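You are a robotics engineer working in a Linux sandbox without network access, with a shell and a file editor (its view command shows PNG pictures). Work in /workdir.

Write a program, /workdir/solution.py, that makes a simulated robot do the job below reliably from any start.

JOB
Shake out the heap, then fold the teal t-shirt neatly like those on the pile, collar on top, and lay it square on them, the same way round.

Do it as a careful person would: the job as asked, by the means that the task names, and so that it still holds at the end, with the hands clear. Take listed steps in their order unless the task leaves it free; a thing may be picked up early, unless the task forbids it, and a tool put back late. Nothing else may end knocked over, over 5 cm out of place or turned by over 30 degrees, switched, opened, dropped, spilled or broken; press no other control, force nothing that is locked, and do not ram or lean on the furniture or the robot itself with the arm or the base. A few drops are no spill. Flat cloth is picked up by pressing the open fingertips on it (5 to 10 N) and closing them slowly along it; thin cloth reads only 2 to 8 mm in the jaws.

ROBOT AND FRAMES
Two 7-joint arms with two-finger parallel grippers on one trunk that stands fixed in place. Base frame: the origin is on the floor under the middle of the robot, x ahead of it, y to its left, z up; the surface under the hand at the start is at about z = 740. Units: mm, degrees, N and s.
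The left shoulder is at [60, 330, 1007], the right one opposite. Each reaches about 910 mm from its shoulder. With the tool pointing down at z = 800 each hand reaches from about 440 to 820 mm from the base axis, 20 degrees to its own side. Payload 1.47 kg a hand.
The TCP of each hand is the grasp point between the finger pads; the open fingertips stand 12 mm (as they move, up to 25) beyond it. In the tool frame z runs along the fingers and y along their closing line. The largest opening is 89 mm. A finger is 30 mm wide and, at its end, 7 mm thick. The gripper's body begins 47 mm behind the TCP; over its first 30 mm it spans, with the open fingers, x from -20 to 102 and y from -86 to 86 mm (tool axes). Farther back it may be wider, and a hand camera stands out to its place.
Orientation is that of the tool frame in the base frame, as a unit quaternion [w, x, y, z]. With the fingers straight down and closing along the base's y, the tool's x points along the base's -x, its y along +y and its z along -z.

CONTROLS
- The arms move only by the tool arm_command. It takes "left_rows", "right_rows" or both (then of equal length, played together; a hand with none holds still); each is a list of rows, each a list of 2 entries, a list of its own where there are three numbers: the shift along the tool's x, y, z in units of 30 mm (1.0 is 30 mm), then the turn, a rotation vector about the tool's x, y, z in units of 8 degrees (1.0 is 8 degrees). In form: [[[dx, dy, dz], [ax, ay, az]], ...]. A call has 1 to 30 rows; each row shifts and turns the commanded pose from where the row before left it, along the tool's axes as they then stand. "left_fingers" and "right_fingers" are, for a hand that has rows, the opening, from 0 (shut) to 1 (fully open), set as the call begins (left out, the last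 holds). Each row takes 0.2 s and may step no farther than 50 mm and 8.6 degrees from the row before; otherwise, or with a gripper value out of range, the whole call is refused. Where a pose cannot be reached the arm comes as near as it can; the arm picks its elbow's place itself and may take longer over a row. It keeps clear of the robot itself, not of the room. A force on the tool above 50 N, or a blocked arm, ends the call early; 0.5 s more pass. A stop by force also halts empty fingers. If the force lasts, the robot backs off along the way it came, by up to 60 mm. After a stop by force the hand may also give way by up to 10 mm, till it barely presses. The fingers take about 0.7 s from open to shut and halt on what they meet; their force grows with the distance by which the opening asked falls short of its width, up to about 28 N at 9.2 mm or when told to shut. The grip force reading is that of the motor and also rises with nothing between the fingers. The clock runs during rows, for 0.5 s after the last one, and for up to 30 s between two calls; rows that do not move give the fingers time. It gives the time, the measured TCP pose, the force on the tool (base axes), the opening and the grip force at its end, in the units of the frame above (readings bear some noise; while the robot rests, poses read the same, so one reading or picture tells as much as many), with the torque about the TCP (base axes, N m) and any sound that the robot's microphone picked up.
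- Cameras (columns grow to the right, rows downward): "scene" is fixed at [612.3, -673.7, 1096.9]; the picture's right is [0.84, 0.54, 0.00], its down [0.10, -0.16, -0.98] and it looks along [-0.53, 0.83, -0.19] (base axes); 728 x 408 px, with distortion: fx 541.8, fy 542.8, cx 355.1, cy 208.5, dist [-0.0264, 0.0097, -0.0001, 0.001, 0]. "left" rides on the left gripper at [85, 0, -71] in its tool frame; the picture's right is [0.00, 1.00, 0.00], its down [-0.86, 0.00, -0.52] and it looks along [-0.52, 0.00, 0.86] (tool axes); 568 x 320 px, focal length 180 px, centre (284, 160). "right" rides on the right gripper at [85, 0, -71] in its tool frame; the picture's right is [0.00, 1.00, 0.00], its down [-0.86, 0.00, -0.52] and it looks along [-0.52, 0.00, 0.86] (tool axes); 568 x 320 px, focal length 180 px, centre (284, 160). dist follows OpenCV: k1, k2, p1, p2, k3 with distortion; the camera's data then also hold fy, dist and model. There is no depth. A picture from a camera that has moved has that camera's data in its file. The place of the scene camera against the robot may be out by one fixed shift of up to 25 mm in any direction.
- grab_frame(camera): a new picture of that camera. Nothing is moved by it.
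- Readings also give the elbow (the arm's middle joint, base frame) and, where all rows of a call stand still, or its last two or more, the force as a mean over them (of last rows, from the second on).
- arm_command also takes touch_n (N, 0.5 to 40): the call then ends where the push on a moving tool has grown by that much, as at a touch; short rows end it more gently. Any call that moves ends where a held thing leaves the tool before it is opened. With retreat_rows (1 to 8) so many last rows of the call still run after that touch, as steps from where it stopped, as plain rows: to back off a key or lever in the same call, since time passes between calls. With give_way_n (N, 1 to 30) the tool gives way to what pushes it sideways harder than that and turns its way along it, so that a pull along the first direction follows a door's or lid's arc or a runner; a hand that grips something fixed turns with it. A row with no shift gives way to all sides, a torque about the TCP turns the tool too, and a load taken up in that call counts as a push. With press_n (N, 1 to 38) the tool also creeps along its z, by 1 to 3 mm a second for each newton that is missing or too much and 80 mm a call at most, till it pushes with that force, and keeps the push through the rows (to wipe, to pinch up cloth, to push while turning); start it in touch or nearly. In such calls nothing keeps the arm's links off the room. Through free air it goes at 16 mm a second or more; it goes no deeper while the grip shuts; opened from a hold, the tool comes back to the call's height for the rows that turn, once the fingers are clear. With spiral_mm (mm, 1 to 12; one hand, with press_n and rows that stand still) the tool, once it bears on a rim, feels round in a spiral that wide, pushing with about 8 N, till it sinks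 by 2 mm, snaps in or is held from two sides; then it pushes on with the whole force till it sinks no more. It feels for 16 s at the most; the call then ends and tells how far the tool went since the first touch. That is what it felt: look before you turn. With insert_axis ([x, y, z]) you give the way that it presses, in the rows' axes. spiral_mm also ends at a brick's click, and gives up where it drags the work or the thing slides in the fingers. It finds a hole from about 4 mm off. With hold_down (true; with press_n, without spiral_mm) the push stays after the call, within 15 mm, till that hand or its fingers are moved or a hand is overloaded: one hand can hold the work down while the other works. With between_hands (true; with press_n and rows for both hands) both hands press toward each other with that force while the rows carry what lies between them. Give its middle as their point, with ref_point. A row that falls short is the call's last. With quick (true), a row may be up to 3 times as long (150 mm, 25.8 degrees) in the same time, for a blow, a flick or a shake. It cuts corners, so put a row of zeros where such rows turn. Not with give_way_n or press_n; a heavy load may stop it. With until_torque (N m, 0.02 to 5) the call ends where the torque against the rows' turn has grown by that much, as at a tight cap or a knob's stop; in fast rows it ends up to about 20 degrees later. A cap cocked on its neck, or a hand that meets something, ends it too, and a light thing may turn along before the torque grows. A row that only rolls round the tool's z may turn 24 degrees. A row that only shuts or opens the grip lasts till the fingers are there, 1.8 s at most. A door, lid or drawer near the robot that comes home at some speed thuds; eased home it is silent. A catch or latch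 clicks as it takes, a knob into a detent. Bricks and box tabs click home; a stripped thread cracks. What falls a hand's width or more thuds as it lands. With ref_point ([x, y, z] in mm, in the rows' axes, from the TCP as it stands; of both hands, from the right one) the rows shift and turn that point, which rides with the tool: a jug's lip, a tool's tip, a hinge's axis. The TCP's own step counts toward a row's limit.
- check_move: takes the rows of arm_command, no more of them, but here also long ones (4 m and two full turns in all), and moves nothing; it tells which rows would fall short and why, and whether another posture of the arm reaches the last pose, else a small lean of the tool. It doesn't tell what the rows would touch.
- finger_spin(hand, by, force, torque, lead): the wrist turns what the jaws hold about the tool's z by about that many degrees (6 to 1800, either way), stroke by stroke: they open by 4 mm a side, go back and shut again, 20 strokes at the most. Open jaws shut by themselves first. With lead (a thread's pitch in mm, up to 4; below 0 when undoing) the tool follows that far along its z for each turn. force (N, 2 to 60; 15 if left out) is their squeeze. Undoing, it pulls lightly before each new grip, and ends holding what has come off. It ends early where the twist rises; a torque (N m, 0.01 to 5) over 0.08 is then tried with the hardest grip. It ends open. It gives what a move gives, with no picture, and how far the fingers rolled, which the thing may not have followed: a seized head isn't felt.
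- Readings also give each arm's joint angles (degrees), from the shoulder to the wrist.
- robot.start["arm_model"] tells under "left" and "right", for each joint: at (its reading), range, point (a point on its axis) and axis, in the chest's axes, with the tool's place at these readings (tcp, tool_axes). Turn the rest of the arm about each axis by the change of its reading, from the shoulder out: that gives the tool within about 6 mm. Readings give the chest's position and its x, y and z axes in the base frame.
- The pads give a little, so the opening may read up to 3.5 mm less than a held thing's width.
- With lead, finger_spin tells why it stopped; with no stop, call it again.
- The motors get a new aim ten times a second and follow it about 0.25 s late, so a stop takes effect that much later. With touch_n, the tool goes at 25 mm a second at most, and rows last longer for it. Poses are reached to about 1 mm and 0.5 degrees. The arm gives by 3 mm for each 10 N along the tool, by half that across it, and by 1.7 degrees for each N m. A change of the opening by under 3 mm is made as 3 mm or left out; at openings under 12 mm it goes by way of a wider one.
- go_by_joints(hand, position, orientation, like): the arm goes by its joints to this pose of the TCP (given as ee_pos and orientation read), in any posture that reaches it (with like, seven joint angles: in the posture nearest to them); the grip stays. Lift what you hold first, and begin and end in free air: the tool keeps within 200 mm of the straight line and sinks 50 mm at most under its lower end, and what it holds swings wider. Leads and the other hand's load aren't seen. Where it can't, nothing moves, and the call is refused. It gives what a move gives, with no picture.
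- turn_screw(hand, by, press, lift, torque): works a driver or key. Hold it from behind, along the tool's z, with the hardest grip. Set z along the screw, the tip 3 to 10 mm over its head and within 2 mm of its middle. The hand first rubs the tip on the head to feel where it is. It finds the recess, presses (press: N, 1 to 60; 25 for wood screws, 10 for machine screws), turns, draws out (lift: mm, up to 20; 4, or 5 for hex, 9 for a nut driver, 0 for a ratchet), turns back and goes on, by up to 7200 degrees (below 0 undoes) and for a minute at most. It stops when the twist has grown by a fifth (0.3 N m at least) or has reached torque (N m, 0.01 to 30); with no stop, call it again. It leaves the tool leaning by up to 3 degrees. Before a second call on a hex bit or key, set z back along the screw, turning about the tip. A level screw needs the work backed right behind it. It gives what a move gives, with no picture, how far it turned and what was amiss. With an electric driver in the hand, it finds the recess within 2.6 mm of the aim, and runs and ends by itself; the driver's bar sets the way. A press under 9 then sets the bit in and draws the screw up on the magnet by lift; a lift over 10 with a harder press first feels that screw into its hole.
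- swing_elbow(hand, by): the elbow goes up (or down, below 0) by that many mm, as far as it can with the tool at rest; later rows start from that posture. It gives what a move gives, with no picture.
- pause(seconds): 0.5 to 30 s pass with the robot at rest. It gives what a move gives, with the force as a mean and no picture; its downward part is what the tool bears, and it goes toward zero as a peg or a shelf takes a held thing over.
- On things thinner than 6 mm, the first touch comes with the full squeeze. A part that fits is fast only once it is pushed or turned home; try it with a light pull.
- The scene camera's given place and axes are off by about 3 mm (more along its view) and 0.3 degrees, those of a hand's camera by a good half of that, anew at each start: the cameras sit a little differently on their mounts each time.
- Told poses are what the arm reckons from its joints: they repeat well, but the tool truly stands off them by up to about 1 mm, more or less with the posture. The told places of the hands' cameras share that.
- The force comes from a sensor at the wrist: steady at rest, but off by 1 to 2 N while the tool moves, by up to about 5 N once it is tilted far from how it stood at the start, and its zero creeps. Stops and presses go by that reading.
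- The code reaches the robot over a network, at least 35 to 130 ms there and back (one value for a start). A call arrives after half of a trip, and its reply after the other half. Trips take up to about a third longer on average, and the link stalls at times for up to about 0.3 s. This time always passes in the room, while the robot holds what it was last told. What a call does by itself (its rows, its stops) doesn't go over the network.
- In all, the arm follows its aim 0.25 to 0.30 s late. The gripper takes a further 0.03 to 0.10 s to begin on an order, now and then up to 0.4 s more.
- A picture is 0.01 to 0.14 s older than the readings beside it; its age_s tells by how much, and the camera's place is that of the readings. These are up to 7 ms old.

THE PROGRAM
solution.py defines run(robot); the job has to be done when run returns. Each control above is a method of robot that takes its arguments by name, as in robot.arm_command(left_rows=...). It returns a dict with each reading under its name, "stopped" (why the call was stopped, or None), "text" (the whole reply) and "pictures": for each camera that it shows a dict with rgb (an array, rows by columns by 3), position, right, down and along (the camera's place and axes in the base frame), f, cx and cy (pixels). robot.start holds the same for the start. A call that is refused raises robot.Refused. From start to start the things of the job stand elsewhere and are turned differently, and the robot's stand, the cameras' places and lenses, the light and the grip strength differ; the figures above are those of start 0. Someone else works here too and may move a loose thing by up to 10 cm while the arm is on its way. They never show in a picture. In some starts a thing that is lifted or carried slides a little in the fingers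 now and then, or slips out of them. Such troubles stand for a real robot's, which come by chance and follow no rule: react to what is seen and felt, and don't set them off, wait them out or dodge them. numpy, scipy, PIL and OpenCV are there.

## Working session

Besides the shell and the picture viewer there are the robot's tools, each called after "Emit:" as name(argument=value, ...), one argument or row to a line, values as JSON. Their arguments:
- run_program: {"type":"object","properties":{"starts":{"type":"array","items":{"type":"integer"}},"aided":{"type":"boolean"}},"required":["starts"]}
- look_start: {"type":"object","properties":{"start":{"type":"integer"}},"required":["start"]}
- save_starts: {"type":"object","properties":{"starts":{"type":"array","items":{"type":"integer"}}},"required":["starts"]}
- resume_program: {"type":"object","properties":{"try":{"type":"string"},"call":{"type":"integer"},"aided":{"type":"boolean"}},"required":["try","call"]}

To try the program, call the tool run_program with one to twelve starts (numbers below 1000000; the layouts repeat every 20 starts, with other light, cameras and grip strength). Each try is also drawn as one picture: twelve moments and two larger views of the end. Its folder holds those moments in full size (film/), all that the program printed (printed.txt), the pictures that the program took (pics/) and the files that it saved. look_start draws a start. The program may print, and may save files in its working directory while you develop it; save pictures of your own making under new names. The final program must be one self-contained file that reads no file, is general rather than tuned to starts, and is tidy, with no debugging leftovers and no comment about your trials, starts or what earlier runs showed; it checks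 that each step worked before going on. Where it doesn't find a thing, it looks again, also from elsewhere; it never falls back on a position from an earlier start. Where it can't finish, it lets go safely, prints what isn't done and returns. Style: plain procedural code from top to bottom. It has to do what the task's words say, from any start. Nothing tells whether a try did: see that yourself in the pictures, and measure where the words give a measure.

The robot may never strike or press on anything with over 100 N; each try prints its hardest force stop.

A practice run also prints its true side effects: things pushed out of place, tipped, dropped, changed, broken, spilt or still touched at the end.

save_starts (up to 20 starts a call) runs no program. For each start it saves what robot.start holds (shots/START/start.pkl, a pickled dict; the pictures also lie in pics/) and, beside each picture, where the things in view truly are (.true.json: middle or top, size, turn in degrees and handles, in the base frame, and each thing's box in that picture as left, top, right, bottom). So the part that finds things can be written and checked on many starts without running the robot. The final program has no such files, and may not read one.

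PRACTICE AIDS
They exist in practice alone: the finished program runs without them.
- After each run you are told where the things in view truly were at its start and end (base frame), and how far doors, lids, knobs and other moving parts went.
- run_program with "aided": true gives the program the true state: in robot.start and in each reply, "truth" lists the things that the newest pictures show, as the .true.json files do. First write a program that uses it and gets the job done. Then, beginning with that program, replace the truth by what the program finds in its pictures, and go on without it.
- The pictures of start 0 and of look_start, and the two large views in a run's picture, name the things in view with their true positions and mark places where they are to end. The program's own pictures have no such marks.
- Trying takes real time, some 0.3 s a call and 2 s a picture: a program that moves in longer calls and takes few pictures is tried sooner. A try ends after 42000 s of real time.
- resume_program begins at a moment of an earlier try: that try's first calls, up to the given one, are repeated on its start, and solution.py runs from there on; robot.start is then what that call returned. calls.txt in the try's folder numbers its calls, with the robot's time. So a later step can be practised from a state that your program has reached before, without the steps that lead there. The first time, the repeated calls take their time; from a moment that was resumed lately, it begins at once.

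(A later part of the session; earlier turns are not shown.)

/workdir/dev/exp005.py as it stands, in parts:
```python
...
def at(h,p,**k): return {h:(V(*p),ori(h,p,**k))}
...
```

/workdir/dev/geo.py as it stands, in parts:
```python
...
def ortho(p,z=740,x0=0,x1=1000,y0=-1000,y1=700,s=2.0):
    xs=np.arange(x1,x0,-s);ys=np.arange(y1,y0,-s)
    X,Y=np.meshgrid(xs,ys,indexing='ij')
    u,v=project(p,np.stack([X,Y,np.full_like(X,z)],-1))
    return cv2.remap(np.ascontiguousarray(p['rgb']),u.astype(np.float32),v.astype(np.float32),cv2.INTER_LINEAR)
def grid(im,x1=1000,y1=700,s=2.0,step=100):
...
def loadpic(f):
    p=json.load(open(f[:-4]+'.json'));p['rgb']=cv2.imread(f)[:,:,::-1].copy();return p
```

View /workdir/start0/pics/000_scene.png

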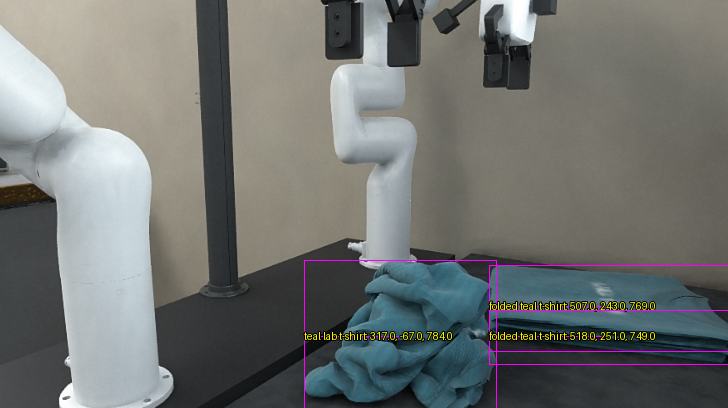

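View /workdir/runs/005_start0/film.png

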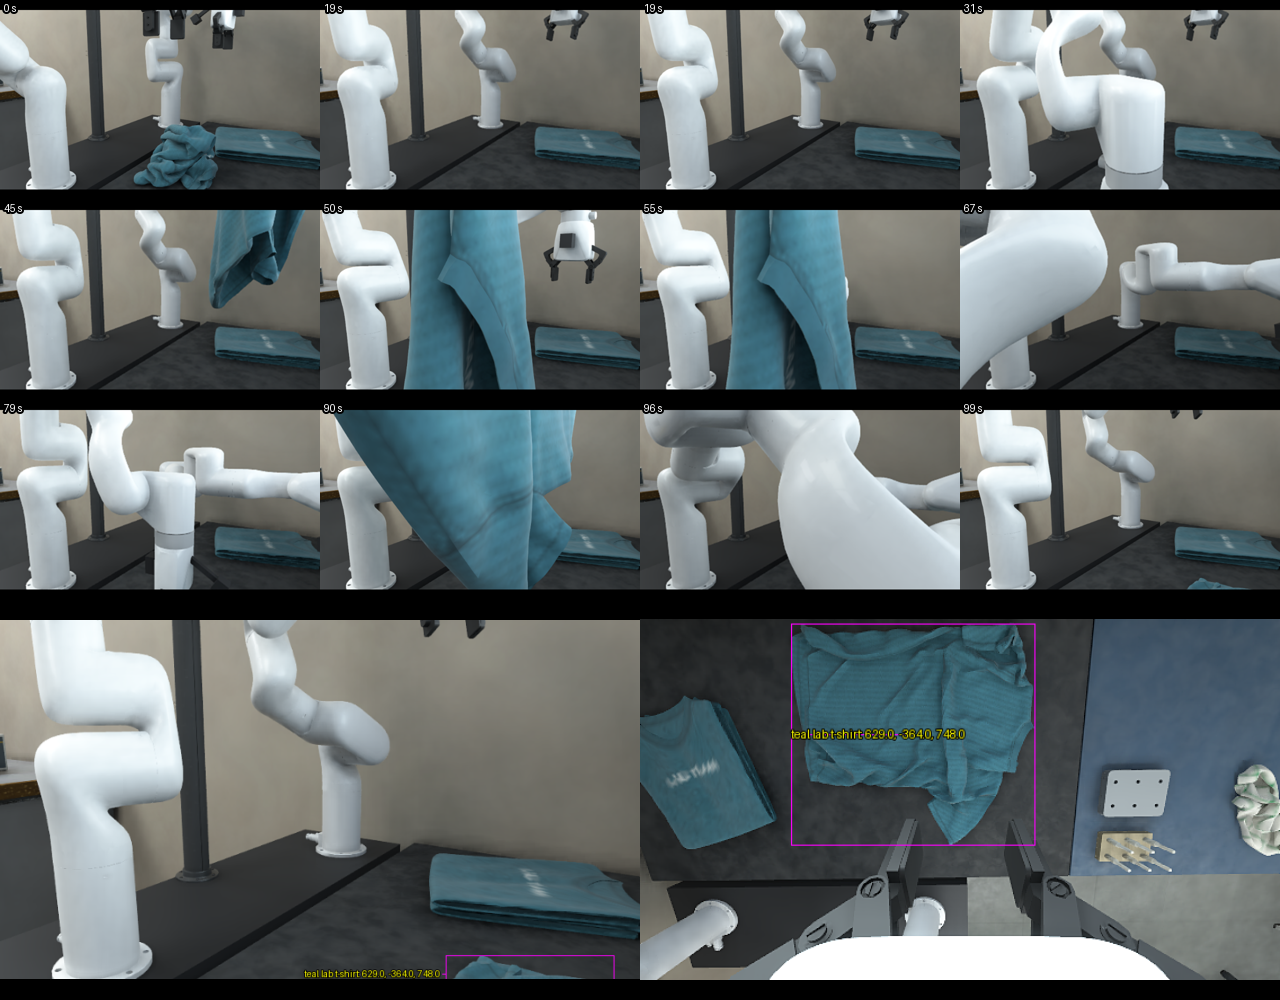

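```bash
cd /workdir; ls runs/005_start0/pics runs/005_start1/pics| grep png | tr '\n' ' '; cat runs/005_start0/printed.txt | cut -c1-260 | head -120
```

```text
000_left.png 000_right.png 000_scene.png 008_left.png 009_scene.png 014_right.png 021_left.png 022_scene.png 025_left.png 026_scene.png 032_scene.png 033_left.png 038_left.png 039_scene.png 040_right.png 048_scene.png 053_left.png 054_scene.png 055_right.png 000_left.png 000_right.png 000_scene.png 008_left.png 009_scene.png 014_right.png 019_left.png 020_scene.png 023_left.png 024_scene.png 030_scene.png 031_left.png 036_left.png 037_scene.png 038_right.png 044_scene.png 049_left.png 050_scene.png 051_right.png 0 {'op': 0.45, 'press': True, 'dz': 2, 'shake': True}
[L] t=4.3 wall=12 stop=None
     l [400.1, 230.4, 1150.2] F [0.5, 0.1, 0.0] op 88.8 J [-91.7, -57.1, 46.4, 101.4, 51.1, 127.4, 35.8] err 0.5
     r [377.3, -268.4, 1125.3] F [0.0, 0.1, 0.0] op 88.8 J [74.0, -42.6, -38.3, 116.1, -25.2, 98.8, -140.4] err 0.1
[R] t=7.8 wall=23 stop=None
     l [400.1, 230.1, 1149.8] F [0.3, 0.0, 0.2] op 88.8 J [-91.6, -57.1, 46.4, 101.5, 51.1, 127.3, 35.7] err 0.2
     r [317.4, -66.8, 1049.4] F [-0.2, 0.0, 0.3] op 88.8 J [37.6, -21.8, 6.8, 124.8, 2.4, 76.9, -2.5] err 0.7
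[heap] t=9.8 wall=134 stop=None
     l [400.1, 230.2, 1149.8] F [0.3, -0.1, 0.3] op 88.8 J [-91.6, -57.1, 46.4, 101.5, 51.1, 127.3, 35.7] err 0.3
     r [316.7, -67.0, 834.9] F [-0.1, 0.2, 0.9] op 48.8 J [36.6, -6.4, 9.3, 148.3, 1.4, 38.1, -1.2] err 0.3
[shut] t=12.1 wall=423 stop=None
     l [400.1, 230.1, 1149.9] F [0.3, -0.2, 0.4] op 88.8 J [-91.6, -57.1, 46.4, 101.5, 51.1, 127.3, 35.7] err 0.2
     r [316.4, -66.7, 834.7] F [0.0, 0.1, 0.9] op 6.0 J [36.6, -6.4, 9.3, 148.4, 1.5, 37.9, -1.2] err 0.7
[hang] t=18.6 wall=837 stop=None
     l [400.0, 230.0, 1149.9] F [0.3, -0.2, 0.2] op 88.8 J [-91.5, -57.0, 46.4, 101.5, 51.1, 127.3, 35.8] err 0.1
     r [480.3, -149.7, 1599.6] F [1.2, 0.7, -2.7] op 6.0 J [25.0, -8.6, -1.3, 54.3, -0.6, 61.4, 0.4] err 0.6
   truth left [[478.0, -125.0, 1296.0], [476.0, -187.0, 1259.0], [608.0, -163.0, 1191.0], [476.0, -84.0, 1204.0]] neck [577.0, -101.0, 1249.0] open 0.09 top 1610.0
   truth scene [[480.0, -125.0, 1295.0], [476.0, -185.0, 1259.0], [608.0, -164.0, 1191.0], [477.0, -83.0, 1204.0]] neck [579.0, -100.0, 1249.0] open 0.09 top 1610.0
[laid] t=23.2 wall=1098 stop=None
     l [400.0, 230.0, 1149.9] F [0.5, -0.2, 0.2] op 88.8 J [-91.5, -57.0, 46.4, 101.5, 51.1, 127.3, 35.8] err 0.1
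     r [480.9, -719.6, 901.3] F [0.0, -0.1, -0.1] op 5.6 J [-11.9, 27.6, -37.0, 97.3, 18.8, 61.1, -12.3] err 1.6
[look] t=28.2 wall=1229 stop=None
     l [400.0, 229.7, 1150.1] F [0.5, -0.2, 0.0] op 88.8 J [-91.5, -57.0, 46.4, 101.4, 51.1, 127.3, 35.8] err 0.3
     r [480.1, -251.6, 1130.1] F [-0.1, -0.1, -0.1] op 53.2 J [21.8, -8.7, -10.1, 99.4, -1.4, 89.3, -48.2] err 1.6
   truth right [[433.0, -519.0, 746.0], [393.0, -551.0, 742.0], [556.0, -488.0, 741.0], [458.0, -398.0, 741.0]] neck [550.0, -473.0, 755.0] open 0.19 top 810.0
tip [ 477.70809064 -416.18047034  744.        ]
[down] t=31.4 wall=1359 stop=None
     l [400.0, 229.8, 1150.1] F [0.3, -0.3, 0.0] op 88.8 J [-91.4, -56.9, 46.4, 101.5, 51.0, 127.2, 35.9] err 0.2
     r [478.4, -415.9, 767.2] F [-0.1, -0.4, 0.8] op 40.4 J [15.4, 15.3, -25.8, 137.9, 13.8, 28.7, -111.7] err 1.0
[shut] t=37.7 wall=1720 stop=None
     l [399.8, 229.9, 1150.2] F [0.2, -0.4, 0.1] op 88.8 J [-91.4, -56.9, 46.4, 101.5, 51.0, 127.2, 35.9] err 0.3
     r [479.9, -415.9, 767.2] F [-0.7, -0.3, 6.5] op 4.4 J [15.1, 15.6, -25.5, 137.5, 13.8, 28.9, -111.7] err 0.0
[hang] t=44.8 wall=1959 stop=None
     l [400.0, 229.9, 1150.1] F [0.4, -0.3, 0.1] op 88.8 J [-91.4, -56.9, 46.4, 101.5, 51.0, 127.2, 35.9] err 0.1
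     r [482.1, -152.0, 1707.1] F [1.0, 0.3, -2.5] op 4.4 J [10.1, -5.4, 10.8, 53.2, 3.4, 32.4, -1.7] err 4.1
   truth left [[524.0, -109.0, 1163.0], [413.0, -77.0, 943.0], [562.0, -117.0, 1042.0], [509.0, -130.0, 1728.0]] neck [559.0, -196.0, 1383.0] open 0.09 top 1734.0
   truth scene [[524.0, -110.0, 1163.0], [413.0, -80.0, 943.0], [563.0, -118.0, 1042.0], [509.0, -130.0, 1728.0]] neck [559.0, -196.0, 1383.0] open 0.09 top 1734.0
[laid2] t=47.9 wall=2050 stop=None
     l [400.0, 229.8, 1150.1] F [0.3, 0.0, 0.3] op 88.8 J [-91.4, -56.9, 46.4, 101.5, 51.0, 127.2, 35.9] err 0.2
     r [480.1, -480.2, 1348.1] F [-0.9, 0.1, -0.2] op 4.4 J [-9.0, -30.8, -6.4, 105.6, -7.5, 55.1, 5.2] err 1.9
[look2] t=49.3 wall=2090 stop=None
     l [480.1, 39.7, 1019.5] F [0.0, -0.2, -0.3] op 88.8 J [-89.0, -77.9, 61.4, 94.2, 74.1, 117.0, 69.6] err 0.6
     r [479.9, -480.7, 1348.1] F [-0.8, 0.0, -0.4] op 4.4 J [-9.0, -30.8, -6.4, 105.7, -7.5, 55.0, 5.2] err 2.0
   truth left [[467.0, -460.0, 791.0], [437.0, -288.0, 742.0], [538.0, -399.0, 750.0], [519.0, -491.0, 1335.0]] neck [532.0, -522.0, 999.0] open 0.12 top 1353.0
   truth scene [[467.0, -460.0, 791.0], [437.0, -288.0, 742.0], [538.0, -399.0, 750.0], [519.0, -491.0, 1336.0]] neck [534.0, -522.0, 999.0] open 0.12 top 1353.0
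tip [ 425.60818471 -310.05768541  744.        ]
[down] t=53.2 wall=2204 stop=None
     l [425.4, -310.0, 769.2] F [0.3, 0.0, 2.1] op 39.6 J [-95.3, -91.9, 86.0, 47.6, 101.4, 86.2, -53.0] err 0.6
     r [480.1, -480.1, 1348.3] F [-0.8, 0.1, -0.2] op 4.4 J [-9.0, -30.8, -6.4, 105.6, -7.5, 55.0, 5.2] err 1.7
[shut] t=55.0 wall=2267 stop=None
     l [426.2, -311.0, 769.4] F [-1.1, 0.8, 7.5] op 3.6 J [-95.7, -91.9, 86.0, 46.9, 101.4, 86.1, -52.8] err 0.0
     r [479.9, -480.0, 1348.4] F [-0.8, 0.2, -0.3] op 4.4 J [-9.0, -30.8, -6.4, 105.6, -7.5, 55.0, 5.2] err 1.6
[both up] t=57.6 wall=2355 stop=None
     l [540.2, 34.6, 1397.3] F [-0.4, -2.5, -0.5] op 3.6 J [-93.7, -48.3, 48.0, 66.8, 85.7, 95.4, -29.7] err 6.0
     r [539.8, -689.6, 1399.8] F [-1.6, 1.9, 0.7] op 4.4 J [-13.2, 2.7, -27.5, 67.1, 10.6, 58.6, -11.1] err 0.5
[taut] t=59.7 wall=2412 stop=stopped in row 4 (left hand): the force on the tool changed by as much as was asked; the commanded pose now lies on the row's line, as far along as the tool got
     l [540.6, 55.6, 1396.1] F [-0.5, -4.9, -0.2] op 3.6 J [-92.6, -47.3, 47.7, 69.4, 84.3, 95.4, -32.6] err 0.0
     r [541.7, -709.4, 1398.7] F [-1.1, 5.3, 1.0] op 3.6 J [-16.5, 6.6, -28.7, 62.6, 16.7, 60.5, -14.9] err 0.0
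   truth scene [[594.0, -210.0, 1183.0], [540.0, 55.0, 1366.0], [555.0, -231.0, 918.0], [579.0, -725.0, 1388.0]] neck [564.0, -567.0, 1085.0] open 0.13 top 1405.0
   truth left [[595.0, -211.0, 1183.0], [540.0, 56.0, 1366.0], [548.0, -234.0, 920.0], [579.0, -725.0, 1388.0]] neck [564.0, -567.0, 1086.0] open 0.13 top 1405.0
span 765.0
[laid3] t=64.0 wall=2530 stop=None
     l [721.4, 28.8, 803.8] F [-0.7, -4.5, 0.8] op 3.6 J [-120.3, -89.5, 86.7, 63.3, 97.5, 82.4, -28.5] err 4.2
     r [717.7, -728.3, 798.1] F [-0.5, 3.8, 1.6] op 3.6 J [-22.8, 57.5, -12.9, 67.7, 18.0, 32.3, -10.3] err 8.8
[look3] t=69.0 wall=2598 stop=None
     l [423.0, -49.8, 1200.9] F [0.1, 0.1, 0.4] op 52.8 J [-76.7, -62.7, 50.3, 83.6, 76.0, 112.9, -38.3] err 3.1
     r [479.9, -455.8, 1194.4] F [0.2, 0.5, -0.2] op 53.2 J [-7.6, -20.3, -9.1, 105.9, 1.7, 74.8, -16.5] err 8.1
   truth left [[640.0, -237.0, 742.0], [727.0, 42.0, 748.0], [379.0, -270.0, 744.0], [733.0, -733.0, 749.0]] neck [565.0, -592.0, 742.0] open 0.56 top 789.0
   truth scene [[640.0, -237.0, 742.0], [727.0, 42.0, 748.0], [379.0, -270.0, 744.0], [733.0, -733.0, 749.0]] neck [565.0, -592.0, 742.0] open 0.56 top 789.0
   truth right [[640.0, -237.0, 742.0], [727.0, 42.0, 748.0], [379.0, -270.0, 744.0], [733.0, -733.0, 749.0]] neck [565.0, -592.0, 742.0] open 0.56 top 789.0
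pick [array([720.50710443,  12.71139498, 748.1411499 ]), array([ 406.82517378, -281.19528476,  744.65215251])]
[down] t=72.4 wall=2638 stop=None
     l [723.2, 14.8, 770.2] F [-0.1, 0.0, 0.1] op 39.6 J [-125.5, -91.1, 88.7, 52.7, 95.5, 82.0, -23.2] err 3.7
     r [410.5, -289.6, 765.5] F [-1.4, 0.8, 13.9] op 41.2 J [-0.4, 3.5, 6.9, 153.3, -2.5, 23.0, 1.3] err 9.2
[shut] t=84.9 wall=3033 stop=None
     l [725.2, 13.9, 769.2] F [-0.7, -0.1, 7.4] op 3.6 J [-125.9, -91.2, 88.8, 52.1, 95.7, 81.6, -22.9] err 0.1
     r [409.2, -290.4, 767.0] F [0.1, 0.2, 6.7] op 5.6 J [-0.4, 2.9, 6.8, 153.7, -2.6, 23.2, 1.2] err 0.0
[both up] t=88.2 wall=3118 stop=None
     l [478.4, -46.4, 1515.8] F [-0.2, -5.0, 0.0] op 3.6 J [-85.2, -47.3, 43.0, 64.1, 99.3, 81.5, -28.2] err 7.8
     r [483.6, -598.0, 1518.2] F [-2.2, 5.8, 0.5] op 4.0 J [-18.0, -11.9, -10.6, 70.3, -5.4, 55.3, 2.5] err 4.5
[taut] t=89.7 wall=3150 stop=stopped in row 3 (left hand): the force on the tool changed by as much as was asked; the commanded pose now lies on the row's line, as far along as the tool got
     l [477.2, -38.5, 1516.9] F [-0.1, -3.4, -0.2] op 2.4 J [-83.8, -46.9, 42.8, 65.6, 98.6, 81.3, -29.7] err 0.0
     r [484.1, -607.4, 1518.3] F [-1.8, 4.1, 0.7] op 4.0 J [-17.9, -10.8, -12.0, 69.2, -3.7, 55.2, 0.8] err 0.0
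   truth scene [[471.0, -66.0, 1085.0], [499.0, -55.0, 1504.0], [505.0, -617.0, 1482.0], [536.0, -462.0, 901.0]] neck [529.0, -666.0, 1200.0] open 0.12 top 1534.0
span 558.9
[laid4] t=94.5 wall=3264 stop=None
     l [781.4, 3.9, 801.4] F [-0.3, -4.1, 0.3] op 2.4 J [-120.9, -95.3, 86.0, 61.8, 111.4, 64.3, -30.7] err 4.4
     r [777.5, -559.9, 798.2] F [-0.1, 4.0, 1.0] op 3.6 J [-17.9, 54.8, 0.9, 69.8, -6.0, 34.9, 12.8] err 3.2
[look4] t=98.6 wall=3303 stop=None
     l [424.5, -46.8, 1198.3] F [-0.2, 0.0, 0.4] op 52.8 J [-78.0, -63.8, 49.6, 83.7, 77.1, 114.3, -39.2] err 5.8
     r [481.2, -449.7, 1196.9] F [0.1, 0.4, 0.1] op 53.2 J [-24.5, -19.7, 4.1, 105.1, 8.4, 76.0, -20.2] err 3.3
   truth left [[508.0, -34.0, 742.0], [808.0, -102.0, 757.0], [793.0, -558.0, 772.0], [315.0, -431.0, 741.0]] neck [550.0, -601.0, 747.0] open 0.67 top 786.0
   truth scene [[508.0, -34.0, 742.0], [808.0, -102.0, 757.0], [793.0, -558.0, 772.0], [315.0, -431.0, 741.0]] neck [550.0, -601.0, 747.0] open 0.67 top 786.0
   truth right [[508.0, -34.0, 742.0], [808.0, -102.0, 757.0], [793.0, -558.0, 772.0], [315.0, -431.0, 741.0]] neck [550.0, -601.0, 747.0] open 0.67 top 786.0
```

```bash
cd /workdir; cat dev/mont.py; python - <<'E'
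import sys,glob;sys.path.insert(0,'dev')
from geo import *
ims=[]
for k in [0,1,2,4,6,7,8,9]:
    fs=sorted(glob.glob(f'runs/005_start{k}/pics/*_right.png'))
    if len(fs)<4: continue
    for f in fs[2:4]:
        im=grid(ortho(loadpic(f),744,150,900,-850,150,2.5),900,150,2.5)
        cv2.putText(im,f'{k} {f[-13:-10]}',(30,20),0,.5,(255,255,255),1);ims.append(im)
ims=ims[:12]
while len(ims)%4: ims.append(ims[0]*0)
cv2.imwrite('v/a.png',np.vstack([np.hstack(ims[i:i+4]) for i in range(0,len(ims),4)])[:,:,::-1])
E
```

```text
import pickle,numpy as np,cv2,json
for g in range(4):
    rows=[]
    for s in range(g*5,g*5+5):
        d=pickle.load(open(f'shots/{s}/start.pkl','rb'))
        ims=[cv2.resize(np.asarray(d['pictures'][c]['rgb']),(568,320)) for c in ['scene','right','left']]
        r=np.hstack(ims).copy()
        cv2.putText(r,str(s),(5,25),0,0.9,(255,255,0),2)
        rows.append(r)
    cv2.imwrite(f'v/starts{g}.png',np.vstack(rows)[:,:,::-1])
for s in range(20):
    seen={}
    for c in ['scene','right','left']:
        t=json.load(open(f'shots/{s}/pics/000_{c}.true.json'))
        t=t if isinstance(t,list) else t.get('things',t)
        for o in t:
            o=dict(o);o.pop('box',None)
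            seen[json.dumps(o)]=1
    print(s)
    for k in seen: print('   ',k)
```

View /workdir/v/a.png

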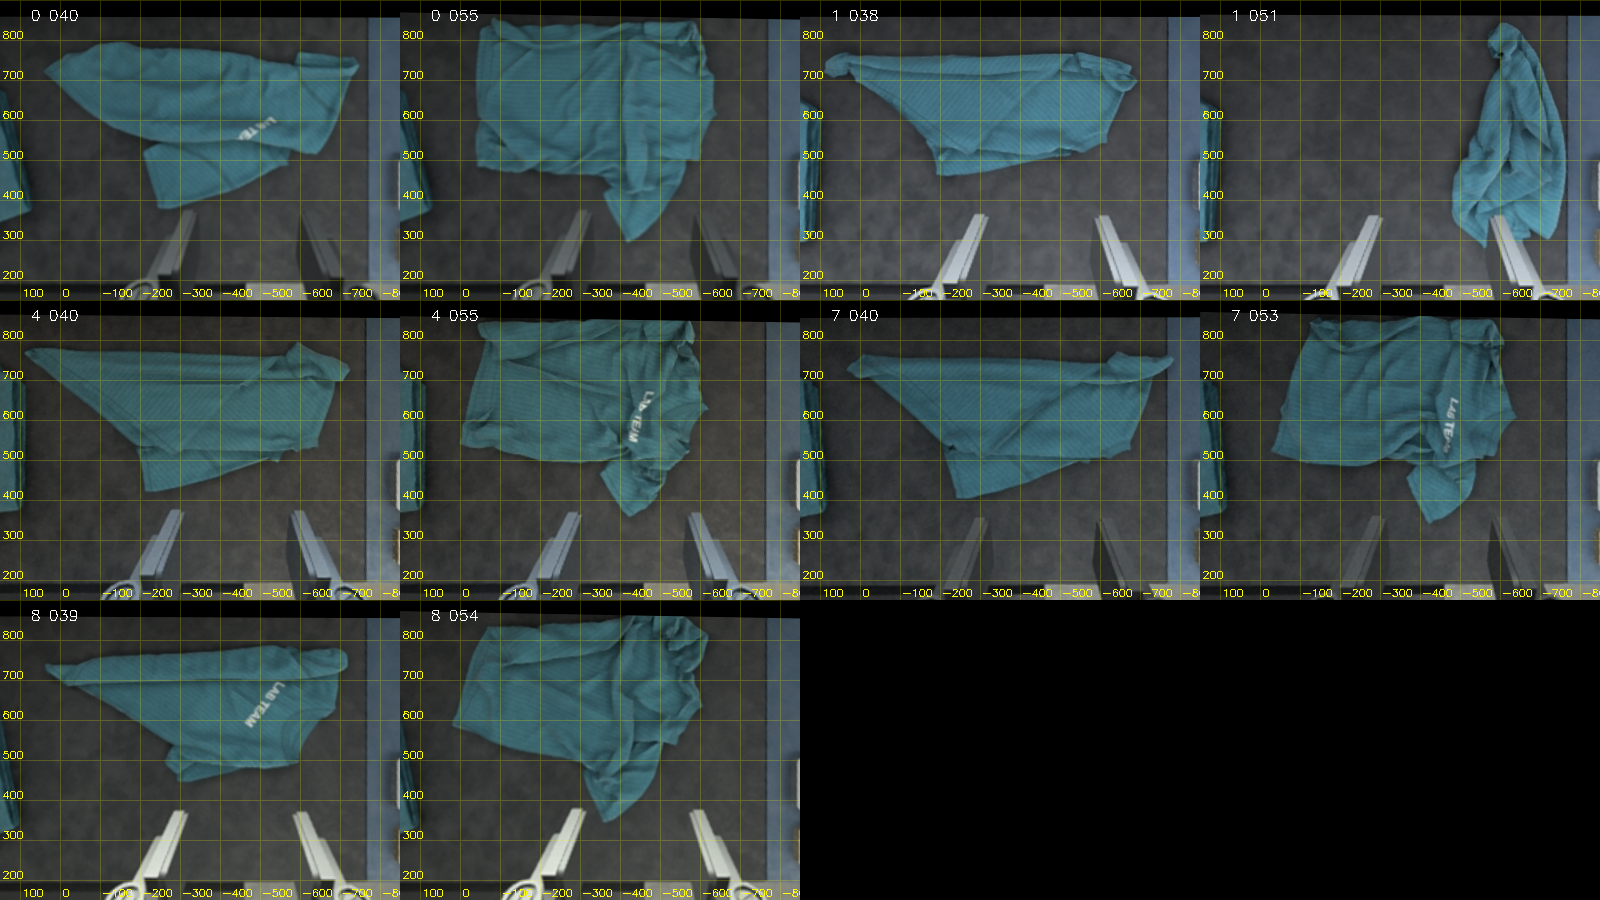

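```bash
cd /workdir; cat > dev/cloth.py <<'E'
"""Local stand-in for the cloth (mm, s, unit vertex mass)."""
import numpy as np,cv2
from scipy.spatial import Delaunay
from jit import jit
def outline(front):
    n=[(80,665),(70,632),(45,600),(0,588)] if front else [(80,665),(55,648),(28,642),(0,640)]
    return [(0,0),(228,0),(228,430),(325,394),(395,515),(228,612)]+n
def mesh(s=28):
    UV=[];side=[];T=[];key={}
    for f in (1,0):
        o=np.array(outline(f),float);o=np.vstack([o[1:],o[-2:0:-1]*[-1,1]]);B=[];seam=[]
        for a,b in zip(o,np.roll(o,-1,0)):
            n=max(1,int(round(np.linalg.norm(b-a)/s)))
            B+=[a+(b-a)*i/n for i in range(n)]
        B=np.array(B);poly=o.astype(np.float32)
        G=[(x+(j%2)*s/2,y) for j,y in enumerate(np.arange(s*.866,700,s*.866)) for x in np.arange(-15*s,15*s,s)]
        G=np.array([g for g in G if cv2.pointPolygonTest(poly,g,True)>s*.55]);P=np.vstack([B,G])
        t=Delaunay(P).simplices;cr=lambda t:(lambda a,b:a[:,0]*b[:,1]-a[:,1]*b[:,0])(P[t[:,1]]-P[t[:,0]],P[t[:,2]]-P[t[:,0]])
        t=t[[cv2.pointPolygonTest(poly,tuple(c),True)>1 for c in P[t].mean(1)]];t=t[np.abs(cr(t))>20]
        for _ in range(8):
            S=np.zeros_like(P);N=np.zeros(len(P))
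            for i in range(3):
                for j in(1,2):np.add.at(S,t[:,i],P[t[:,(i+j)%3]]);np.add.at(N,t[:,i],1)
            P[len(B):]=(S/N[:,None])[len(B):]
        t=np.where((cr(t)>0)[:,None]==bool(f),t,t[:,::-1]);ids=[]
        for i,p in enumerate(P):
            u,h=abs(p[0]),p[1];cuff=abs((u-325)*121-(h-394)*70)<5 and 395<h<514 and u>320
            sm=i<len(B) and not(h<1 and u<227) and not cuff and not(u<79.5 and h>500)
            k=(round(p[0]),round(p[1]),2 if sm else f)
            if k not in key:key[k]=len(UV);UV.append(p);side.append(k[2])
            ids.append(key[k])
        T.append(np.c_[np.array(ids)[t],np.full(len(t),f)])
    return np.array(UV),np.array(side),np.vstack(T)
UV,SIDE,TRI=mesh();N=len(UV);TRI=np.ascontiguousarray(TRI,np.int64)
ed={}
for a,b,c,f in TRI:
    for p,q,r in((a,b,c),(b,c,a),(c,a,b)):ed.setdefault((min(p,q),max(p,q)),[]).append((r,f))
E=np.array(list(ed),np.int64);E=np.ascontiguousarray(E[np.random.RandomState(0).permutation(len(E))]);EL=np.linalg.norm(UV[E[:,0]]-UV[E[:,1]],axis=1)
BI=[];BK=[]
def cot(o,a,b):
    a=UV[a]-UV[o];b=UV[b]-UV[o];return a@b/abs(a[0]*b[1]-a[1]*b[0])
def area(o,a,b):
    a=UV[a]-UV[o];b=UV[b]-UV[o];return abs(a[0]*b[1]-a[1]*b[0])/2
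for (p,q),v in ed.items():
    if len(v)==2 and v[0][1]==v[1][1]:
        r,s_=v[0][0],v[1][0];c1,c2,c3,c4=cot(p,q,r),cot(p,q,s_),cot(q,p,r),cot(q,p,s_)
        BI.append((p,q,r,s_));BK.append(np.array([c3+c4,c1+c2,-c1-c3,-c2-c4])*np.sqrt(3/(area(p,q,r)+area(p,q,s_))))
BI=np.array(BI,np.int64);BK=np.array(BK);MASS=.14/N
@jit
def forces(X:'V',Vv:'V',A:'V',n:'i',BI:'I',BK:'F',nb:'i',kb:'f',T:'I',nt:'i',drag:'f',damp:'f'):
    for i in range(n): A[i]=vec(0.0,0.0,-9810.0)-Vv[i]*damp
    for j in range(nb):
        k=j*4;a=BI[k];b=BI[k+1];c=BI[k+2];d=BI[k+3];wa=BK[k];wb=BK[k+1];wc=BK[k+2];wd=BK[k+3]
        f=((X[a]+Vv[a]*0.006)*wa+(X[b]+Vv[b]*0.006)*wb+(X[c]+Vv[c]*0.006)*wc+(X[d]+Vv[d]*0.006)*wd)*kb
        A[a]-=f*wa;A[b]-=f*wb;A[c]-=f*wc;A[d]-=f*wd
    for j in range(nt):
        a=T[j*4];b=T[j*4+1];c=T[j*4+2];m=cross(X[b]-X[a],X[c]-X[a]);m=m/sqrt(dot(m,m)+0.001)
        s=dot(m,Vv[a]+Vv[b]+Vv[c]);f=m*s*min(abs(s)*drag,3.0)
        A[a]-=f;A[b]-=f;A[c]-=f
@jit
def detect(X:'V',Vv:'V',n:'i',T:'I',nt:'i',E:'I',ne:'i',H:'I',NX:'I',LO:'V',HI:'V',CI:'I',CW:'F',CN:'V',h:'f',tt:'f'):
    nc=0;mg=h+1.2
    for i in range(8192):H[i]=-1
    for i in range(n):
        p=X[i]*0.03;k=(int(X_(p))*1031+int(Y_(p))*33+int(Z_(p)))&8191;NX[i]=H[k];H[k]=i
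    for t in range(nt):
        a=T[t*4];b=T[t*4+1];c=T[t*4+2];xa=X[a];e1=X[b]-xa;e2=X[c]-xa
        g=mg+min(sqrt(dot(Vv[a],Vv[a]))*tt,5.0)
        lo=min(min(xa,X[b]),X[c])-g;hi=max(max(xa,X[b]),X[c])+g;ce=(lo+hi)*0.5;hw=(hi-lo)*0.5
        m=cross(e1,e2);mm=dot(m,m)+0.000001;g1=cross(e2,m)/mm;g2=cross(m,e1)/mm;m=m/sqrt(mm)
        for ix in range(int(X_(lo)*0.03),int(X_(hi)*0.03)+1):
            for iy in range(int(Y_(lo)*0.03),int(Y_(hi)*0.03)+1):
                for iz in range(int(Z_(lo)*0.03),int(Z_(hi)*0.03)+1):
                    j=H[(ix*1031+iy*33+iz)&8191]
                    for _ in range(999):
                        if j<0:break
                        i=j;j=NX[j];r=X[i]-xa;u=dot(r,g1);v=dot(r,g2)
                        if min(min(u,v),1.0-u-v)<-0.12 or i==a or i==b or i==c:continue
                        if abs(dot(r,m))>g:continue
                        u=max(u,0.0);v=max(v,0.0);s=max(u+v,1.0);u=u/s;v=v/s;w=1.0-u-v
                        r=r-e1*u-e2*v;d=sqrt(dot(r,r))+0.000001;r=r/d
                        if d+min(dot(Vv[i]-Vv[a]*w-Vv[b]*u-Vv[c]*v,r),0.0)*tt<mg and nc<59000:
                            k=nc*4;CI[k]=i;CI[k+1]=a;CI[k+2]=b;CI[k+3]=c;CW[k]=1.0;CW[k+1]=-w;CW[k+2]=-u;CW[k+3]=-v;CN[nc]=r;nc+=1
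    for i in range(8192):H[i]=-1
    for t in range(ne):
        a=E[t*2];b=E[t*2+1];xa=X[a];e1=X[b]-xa;p=xa+e1*0.5;aa=dot(e1,e1)
        g=mg*0.5+min(sqrt(dot(Vv[a],Vv[a]))*tt*0.5,2.5);hw=abs(e1)*0.5+g;LO[t]=p;HI[t]=hw
        lo=(p-hw-16.0)*0.03;hi=(p+hw+16.0)*0.03
        for ix in range(int(X_(lo)),int(X_(hi))+1):
            for iy in range(int(Y_(lo)),int(Y_(hi))+1):
                for iz in range(int(Z_(lo)),int(Z_(hi))+1):
                    j=H[(ix*1031+iy*33+iz)&8191]
                    for _ in range(999):
                        if j<0:break
                        i=j;j=NX[j];r=max(abs(LO[i]-p)-HI[i]-hw,0.0)
                        if dot(r,r)>0.0:continue
                        c=E[i*2];q=E[i*2+1]
                        if c==a or c==b or q==a or q==b:continue
                        e2=X[q]-X[c];r=xa-X[c];ee=dot(e2,e2);bb=dot(e1,e2);cc=dot(e1,r);ff=dot(e2,r);s=1.0/(aa*ee-bb*bb+1.0)
                        u=(bb*ff-cc*ee)*s;v=(aa*ff-bb*cc)*s
                        if min(u,v)<0.0 or max(u,v)>1.0:continue
                        r=r+e1*u-e2*v;d=sqrt(dot(r,r))+0.000001;r=r/d
                        if d+min(dot(Vv[a]*(1.0-u)+Vv[b]*u-Vv[c]*(1.0-v)-Vv[q]*v,r),0.0)*tt<mg and nc<59000:
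                            k=nc*4;CI[k]=a;CI[k+1]=b;CI[k+2]=c;CI[k+3]=q;CW[k]=1.0-u;CW[k+1]=u;CW[k+2]=v-1.0;CW[k+3]=-v;CN[nc]=r;nc+=1
        p=p*0.03;k=(int(X_(p))*1031+int(Y_(p))*33+int(Z_(p)))&8191;NX[t]=H[k];H[k]=t
    return nc
@jit
def sub(X:'V',P:'V',Vv:'V',A:'V',n:'i',E:'I',EL:'F',ne:'i',CI:'I',CW:'F',CN:'V',nc:'i',AI:'I',AW:'F',AP:'V',AV:'V',AF:'V',na:'i',PL:'V',dt:'f',steps:'i',kt:'f',kc:'f',h:'f',mu:'f',mug:'f'):
    for st in range(steps):
        for i in range(n):
            P[i]=X[i];X[i]+=(Vv[i]+A[i]*dt)*dt
        for j in range(na):
            k=j*3;a=AI[k];b=AI[k+1];c=AI[k+2];wa=AW[k];wb=AW[k+1];wc=AW[k+2];AP[j]+=AV[j]*dt
            r=(AP[j]-X[a]*wa-X[b]*wb-X[c]*wc)/(wa*wa+wb*wb+wc*wc+0.3)
            X[a]+=r*wa;X[b]+=r*wb;X[c]+=r*wc;AF[j]+=r
        for j in range(ne):
            a=E[j*2];b=E[j*2+1];r=X[b]-X[a];l=sqrt(dot(r,r))+0.000001;s=l-EL[j]
            r=r*((max(s,0.0)*kt+min(s,0.0)*kc+min(s+EL[j]*0.3,0.0)*0.1)/l);X[a]+=r;X[b]-=r
        for j in range(nc):
            k=j*4;a=CI[k];b=CI[k+1];c=CI[k+2];d=CI[k+3];wa=CW[k];wb=CW[k+1];wc=CW[k+2];wd=CW[k+3];m=CN[j]
            r=X[a]*wa+X[b]*wb+X[c]*wc+X[d]*wd;s=h-dot(r,m)
            if s>0.0:
                r=r-(P[a]*wa+P[b]*wb+P[c]*wc+P[d]*wd);l=dot(r,m);s=min(s,max(-l,0.0)+0.02+s*s*0.04)
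                r=r-m*l;l=sqrt(dot(r,r))+0.000001
                r=(m*s-r*min(1.0,mu*s/l))/(wa*wa+wb*wb+wc*wc+wd*wd)
                X[a]+=r*wa;X[b]+=r*wb;X[c]+=r*wc;X[d]+=r*wd
        for i in range(n):
            p=X[i];m=vec(0.0,0.0,1.0);s=741.5-Z_(p)
            if Z_(p)<783.0:
                r=p-PL[0];u=dot(r,PL[1]);v=dot(r,PL[2]);du=190.0-abs(u);dv=147.0-abs(v);dz=781.5-Z_(p)
                if du>0.0 and dv>0.0:
                    s=dz
                    if du<s:
                        s=du;m=PL[1]*(u/abs(u))
                    if dv<s:
                        s=dv;m=PL[2]*(v/abs(v))
                    s=min(s,1.0);p=max(p,vec(-9999.0,-9999.0,741.5))
            if X_(p)>877.0:p=min(p,vec(877.0,9999.0,9999.0))
            if s>0.0:
                r=p-P[i];r=r-m*dot(r,m);l=sqrt(dot(r,r))+0.000001;p=p+m*s-r*min(1.0,mug*s/l)
            X[i]=p;Vv[i]=(p-P[i])/dt
@jit
def raster(Q:'V',T:'I',nt:'i',w:'i',hh:'i',ZB:'F',ID:'I',BC:'V'):
    for t in range(nt):
        a=Q[T[t*4]];b=Q[T[t*4+1]];c=Q[T[t*4+2]];lo=min(min(a,b),c);hi=max(max(a,b),c)
        if Z_(lo)<=0.0:continue
        e1=b-a;e2=c-a;det=X_(e1)*Y_(e2)-Y_(e1)*X_(e2)
        if abs(det)<0.00001:continue
        for y in range(max(0,int(Y_(lo))),min(hh,int(Y_(hi))+1)):
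            for x in range(max(0,int(X_(lo))),min(w,int(X_(hi))+1)):
                dx=x-X_(a);dy=y-Y_(a);u=(dx*Y_(e2)-dy*X_(e2))/det;v=(dy*X_(e1)-dx*Y_(e1))/det
                if min(u,v)<0.0 or u+v>1.0:continue
                z=Z_(a+e1*u+e2*v);k=y*w+x
                if z>ZB[k]:
                    ZB[k]=z;ID[k]=t;BC[k]=vec((1.0-u-v)*Z_(a),u*Z_(b),v*Z_(c))/z
z4=lambda n:np.zeros((n,4))
W=dict(H=np.zeros(8192,np.int64),NX=np.zeros(4000,np.int64),LO=z4(4000),HI=z4(4000),CI=np.zeros(240000,np.int64),CW=np.zeros(240000),CN=z4(60000),A=z4(N),P=z4(N))
class Cloth:
    def __init__(s,B=1e-5,mu=.5,mug=.7):
        s.X=z4(N);s.X[:,0]=500+UV[:,0];s.X[:,1]=-UV[:,1];s.X[:,2]=745+np.array([-2,2,0])[SIDE];s.V=z4(N)
        s.B,s.mu,s.mug=B,mu,mug;s.PL=z4(3);s.PL[0,:3]=(5000,0,0);s.PL[1,0]=s.PL[2,1]=1;s.AI=np.zeros((0,3),np.int64);s.AW=np.zeros((0,3));s.AP=z4(0);s.nc=0
    def step(s,target,T=.004):
        "target: attachment places at the end of the step; returns the forces on the attachments (N)"
        na=len(s.AI);AV=z4(na);AF=z4(na);AV[:,:3]=(target-s.AP[:,:3])/T;dt=T/4
        forces(s.X,s.V,W['A'],N,BI,BK,len(BI),s.B*1e6/MASS,TRI,len(TRI),4e-5,.8)
        s.nc=detect(s.X,s.V,N,TRI,len(TRI),E,len(E),W['H'],W['NX'],W['LO'],W['HI'],W['CI'],W['CW'],W['CN'],2.4,T*1.3)
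        sub(s.X,W['P'],s.V,W['A'],N,E,EL,len(E),W['CI'],W['CW'],W['CN'],s.nc,s.AI,s.AW,s.AP,AV,AF,na,s.PL,dt,4,.45,.01,2.4,s.mu,s.mug)
        return -AF[:,:3]/4/dt**2*MASS/1000
    def under(s,p,up=25):
        "layers crossed by the vertical through p"
        a,b,c=(s.X[TRI[:,i],:3] for i in range(3));e1=b-a;e2=c-a;r=p-a;det=e1[:,0]*e2[:,1]-e1[:,1]*e2[:,0]+1e-9
        u=(r[:,0]*e2[:,1]-r[:,1]*e2[:,0])/det;v=(r[:,1]*e1[:,0]-r[:,0]*e1[:,1])/det;w=np.c_[1-u-v,u,v];z=a[:,2]+u*e1[:,2]+v*e2[:,2]
        k=np.nonzero((w.min(1)>=0)&(z>p[2]-8)&(z<p[2]+up))[0];return TRI[k,:3],w[k]
def texture(front):
    t=np.ones((700,820,3),np.float32)*np.float32([62,108,120]);o=np.array(outline(front)[5+1:]);o=np.vstack([o,o[-2::-1]*[-1,1]])+[410,0]
    cv2.polylines(t,[o.astype(np.int32)],False,(54,94,104),40)
    if front:
        m=np.zeros((700,820),np.uint8);cv2.putText(m,'LAB TEAM',(335,700-470),0,1.0,255,5);t[m[::-1]>0]=(190,200,200)
    return t
TEX=np.array([texture(0),texture(1)])
def render(X,cam,pile=None,w=568,h=320,ortho=None):
    V_=X[:,:3];T=TRI;uv=UV
    if pile is not None:
        o=np.array([(-143,293),(143,293),(143,642),(80,665),(0,642),(-80,665),(-143,642),(0,450)],float);n=len(V_)
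        top=pile[0,:3]+np.outer(o[:,1]-479,pile[1,:3])-np.outer(o[:,0],pile[2,:3]);top[:,2]=780;bot=top+[15,8,-40]
        t=[(n+7,n+i,n+(i+1)%7,1) for i in range(7)]+[(n+i,n+8+i,n+(i+1)%7,0) for i in range(7)]+[(n+8+i,n+8+(i+1)%7,n+(i+1)%7,0) for i in range(7)]
        V_=np.vstack([V_,top,bot]);T=np.vstack([T,t]);uv=np.vstack([UV,o,o])
    Q=z4(len(V_))
    if ortho:
        x1,y1,s=ortho;Q[:,0]=(y1-V_[:,1])/s;Q[:,1]=(x1-V_[:,0])/s;Q[:,2]=V_[:,2];eye=np.array([0,0,1e6])
    else:
        eye=cam['position'];d=V_-eye;z=d@cam['along'];z=np.where(z>20,z,-1);Q[:,0]=cam['cx']+cam['f']*(d@cam['right'])/z;Q[:,1]=cam['cy']+cam['f']*(d@cam['down'])/z;Q[:,2]=1/z
    ZB=np.zeros(w*h);ID=np.full(w*h,-1,np.int64);BC=z4(w*h);raster(Q,np.ascontiguousarray(T),len(T),w,h,ZB,ID,BC)
    fn=np.cross(V_[T[:,1]]-V_[T[:,0]],V_[T[:,2]]-V_[T[:,0]]);fn/=np.linalg.norm(fn,axis=1)[:,None]+1e-9
    k=np.nonzero(ID>=0)[0];t=T[ID[k]];b=BC[k,:3];p=(uv[t[:,:3]]*b[:,:,None]).sum(1);n=fn[ID[k]];P=(V_[t[:,:3]]*b[:,:,None]).sum(1)
    s=np.sign(((eye-P)*n).sum(1));hand=np.sign(fn[0,2]) if 0 else -1
    out=s*OUT>0;sh=.55+.5*np.clip((n*s[:,None])@np.array([.35,.3,.88]),0,1)
    im=np.ones((w*h,3),np.float32)*np.float32([62,61,62])
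    im[k]=TEX[np.where(out|(ID[k]>=len(TRI)),t[:,3],0),np.clip(p[:,1],0,699).astype(int),np.clip(p[:,0]+410,0,819).astype(int)]*sh[:,None]
    Z=np.zeros(w*h);Z[k]=P[:,2]-740;Z=Z.reshape(h,w).astype(np.float32);ao=np.clip(cv2.GaussianBlur(Z,(0,0),2.5)-Z,0,6)/6
    return np.clip(im.reshape(h,w,3)*(1-.35*ao[...,None]),0,255).astype(np.uint8),ID.reshape(h,w)
OUT=1
if __name__=='__main__':
    import time
    c=Cloth();c.X[:,1]=-300-UV[:,0];c.X[:,0]=200+UV[:,1];print(N,len(TRI),len(E))
    t=time.time()
    for i in range(250):c.step(np.zeros((0,3)))
    print(time.time()-t,c.nc,np.abs(c.V).max(),c.X[:,2].max())
    ims=[render(c.X,None,None,400,300,(900,150,2.5))[0]]
    c.AI,c.AW=c.under(np.array([700,-660,742]));c.AP=np.ascontiguousarray((c.X[c.AI]*c.AW[:,:,None]).sum(1));p0=c.AP[:,:3].copy();t=time.time()
    for i in range(1000):f=c.step(p0+np.array([-200,300,900])*min(1,i/600))
    print(time.time()-t,c.nc,np.abs(c.V).max(),np.ptp(c.X[:,2]),f.sum(0))
    cam=dict(position=np.array([1400.,-360,1250]),along=np.array([-1.,0,0]),right=np.array([0,1.,0]),down=np.array([0,0,-1.]),f=280,cx=200,cy=150)
    ims.append(render(c.X,cam,None,400,300)[0]);p0=c.AP[:,:3].copy();t=time.time()
    for i in range(1000):f=c.step(p0+np.array([0,-100,-850])*min(1,i/700))
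    print(time.time()-t,c.nc,np.abs(c.V).max(),np.ptp(c.X[:,2]),f.sum(0))
    ims.append(render(c.X,None,None,400,300,(900,150,2.5))[0]);cv2.imwrite('/workdir/v/a.png',np.hstack(ims)[:,:,::-1])
E
cd dev && python cloth.py
```

```text
1011 1960 2973
1.4286715984344482 8669 0.02714285017191287 744.2577896039031
6.142536163330078 5154 285.5203766101795 843.3409353523268 [ 0.00415852 -0.00666969 -1.33819696]
9.686492919921875 5238 61.57439441108181 96.10964640548343 [-0.00946357 -0.02074598  0.00956999]
```

View /workdir/v/a.png

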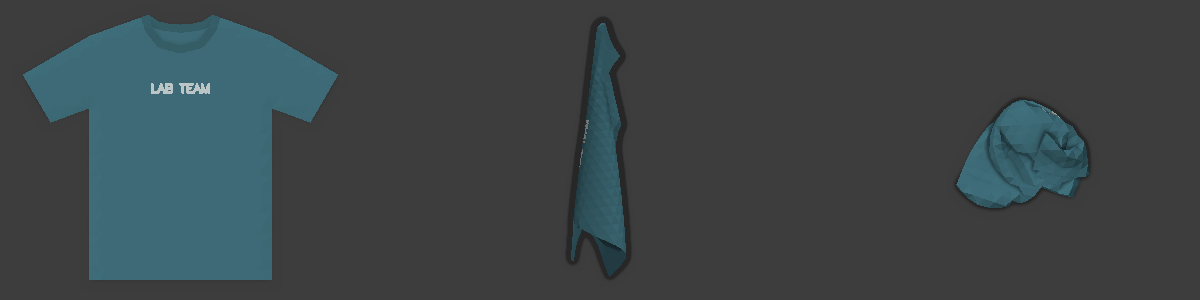

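```bash
cd /workdir/dev; cat > t2.py <<'E'
from cloth import *
import time
c=Cloth();c.X[:,1]=-300-UV[:,0];c.X[:,0]=200+UV[:,1]
for i in range(50):c.step(np.zeros((0,3)))
s=c
def tm(f):
    t=time.time()
    for i in range(100):f()
    print((time.time()-t)*10,'ms')
tm(lambda:forces(s.X,s.V,W['A'],N,BI,BK,len(BI),s.B*1e6/MASS,TRI,len(TRI),4e-5,.8))
tm(lambda:detect(s.X,s.V,N,TRI,len(TRI),E,0,W['H'],W['NX'],W['LO'],W['HI'],W['CI'],W['CW'],W['CN'],2.4,.005))
tm(lambda:detect(s.X,s.V,N,TRI,len(TRI),E,len(E),W['H'],W['NX'],W['LO'],W['HI'],W['CI'],W['CW'],W['CN'],2.4,.005))
tm(lambda:sub(s.X,W['P'],s.V,W['A'],N,E,EL,len(E),W['CI'],W['CW'],W['CN'],s.nc,s.AI,s.AW,s.AP,z4(0),z4(0),0,s.PL,.001,4,.45,.01,2.4,s.mu,s.mug))
tm(lambda:sub(s.X,W['P'],s.V,W['A'],N,E,EL,len(E),W['CI'],W['CW'],W['CN'],0,s.AI,s.AW,s.AP,z4(0),z4(0),0,s.PL,.001,4,.45,.01,2.4,s.mu,s.mug))
E
python t2.py; cat /workdir/runs/005_start0/calls.txt | cut -c1-200 | head -60; python - <<'E'
import pickle
d=pickle.load(open('/workdir/shots/0/start.pkl','rb'))
print({k:(v if k not in('pictures','arm_model','text') else '...') for k,v in d.items()});print({k:v for k,v in d['pictures']['left'].items() if k!='rgb'})
E
```

```text
0.1452183723449707 ms
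0.8930563926696777 ms
3.9202880859375 ms
1.1701512336730957 ms
0.3949570655822754 ms
1 4.3 s go_by_joints
2 7.8 s go_by_joints
3 9.8 s arm_command
4 12.1 s arm_command
5 18.6 s arm_command
6 18.7 s grab_frame
7 18.9 s grab_frame
8 23.2 s arm_command
9 25.4 s arm_command
10 28.2 s arm_command
11 28.4 s grab_frame
12 31.4 s arm_command
13 37.7 s arm_command
14 44.8 s arm_command
15 44.9 s grab_frame
16 45.1 s grab_frame
17 47.9 s arm_command
18 49.3 s arm_command
19 49.4 s grab_frame
20 49.5 s grab_frame
21 53.2 s arm_command
22 55.0 s arm_command
23 57.6 s arm_command
24 59.7 s arm_command
25 59.8 s grab_frame
26 59.9 s grab_frame
27 64.0 s arm_command
28 66.8 s arm_command
29 69.0 s arm_command
30 69.1 s grab_frame
31 69.3 s grab_frame
32 69.4 s grab_frame
33 72.4 s arm_command
34 78.7 s arm_command
35 84.9 s arm_command
36 88.2 s arm_command
37 89.7 s arm_command
38 89.8 s grab_frame
39 94.5 s arm_command
40 96.0 s arm_command
41 98.6 s arm_command
42 98.8 s grab_frame
43 98.9 s grab_frame
44 99.0 s grab_frame
{'stopped': None, 'text': '...', 't': 0.0, 'left_ee_pos': [385.6, 68.7, 1113.1], 'left_orientation': [0.0, -0.001, 1.0, 0.0], 'left_contact_force': [0.0, 0.0, 0.0], 'left_wrist_torque': [0.0, 0.0, 0.0], 'left_opening': 88.8, 'left_finger_force': 0.1, 'left_joint angles': [33.2, -11.2, 4.8, 104.8, 0.9, 86.3, -142.0], 'left_elbow': [52.9, 328.9, 1304.9], 'right_ee_pos': [377.2, -268.4, 1125.3], 'right_orientation': [0.001, 0.0, 1.0, -0.001], 'right_contact_force': [0.0, 0.0, 0.0], 'right_wrist_torque': [0.0, 0.0, 0.0], 'right_opening': 88.8, 'right_finger_force': 0.0, 'right_joint angles': [73.9, -42.6, -38.3, 116.1, -25.2, 98.8, -140.4], 'right_elbow': [44.7, -500.2, 1250.9], 'chest position': [-0.0, 0.1, 1006.9], 'chest axes': [[1.0, 0.0004, 0.0], [-0.0004, 1.0, 0.0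], [0.0, 0.0, 1.0]], 'pictures': '...', 'arm_model': '...'}
{'position': array([ 301.5,   67.8, 1183.1]), 'right': array([-1.5e-03,  1.0e+00, -6.0e-04]), 'down': array([0.8565, 0.0016, 0.5161]), 'along': array([ 5.161e-01,  2.000e-04, -8.565e-01]), 'f': 180.2, 'cx': 284.0, 'cy': 160.0, 'age_s': 0.112}
```

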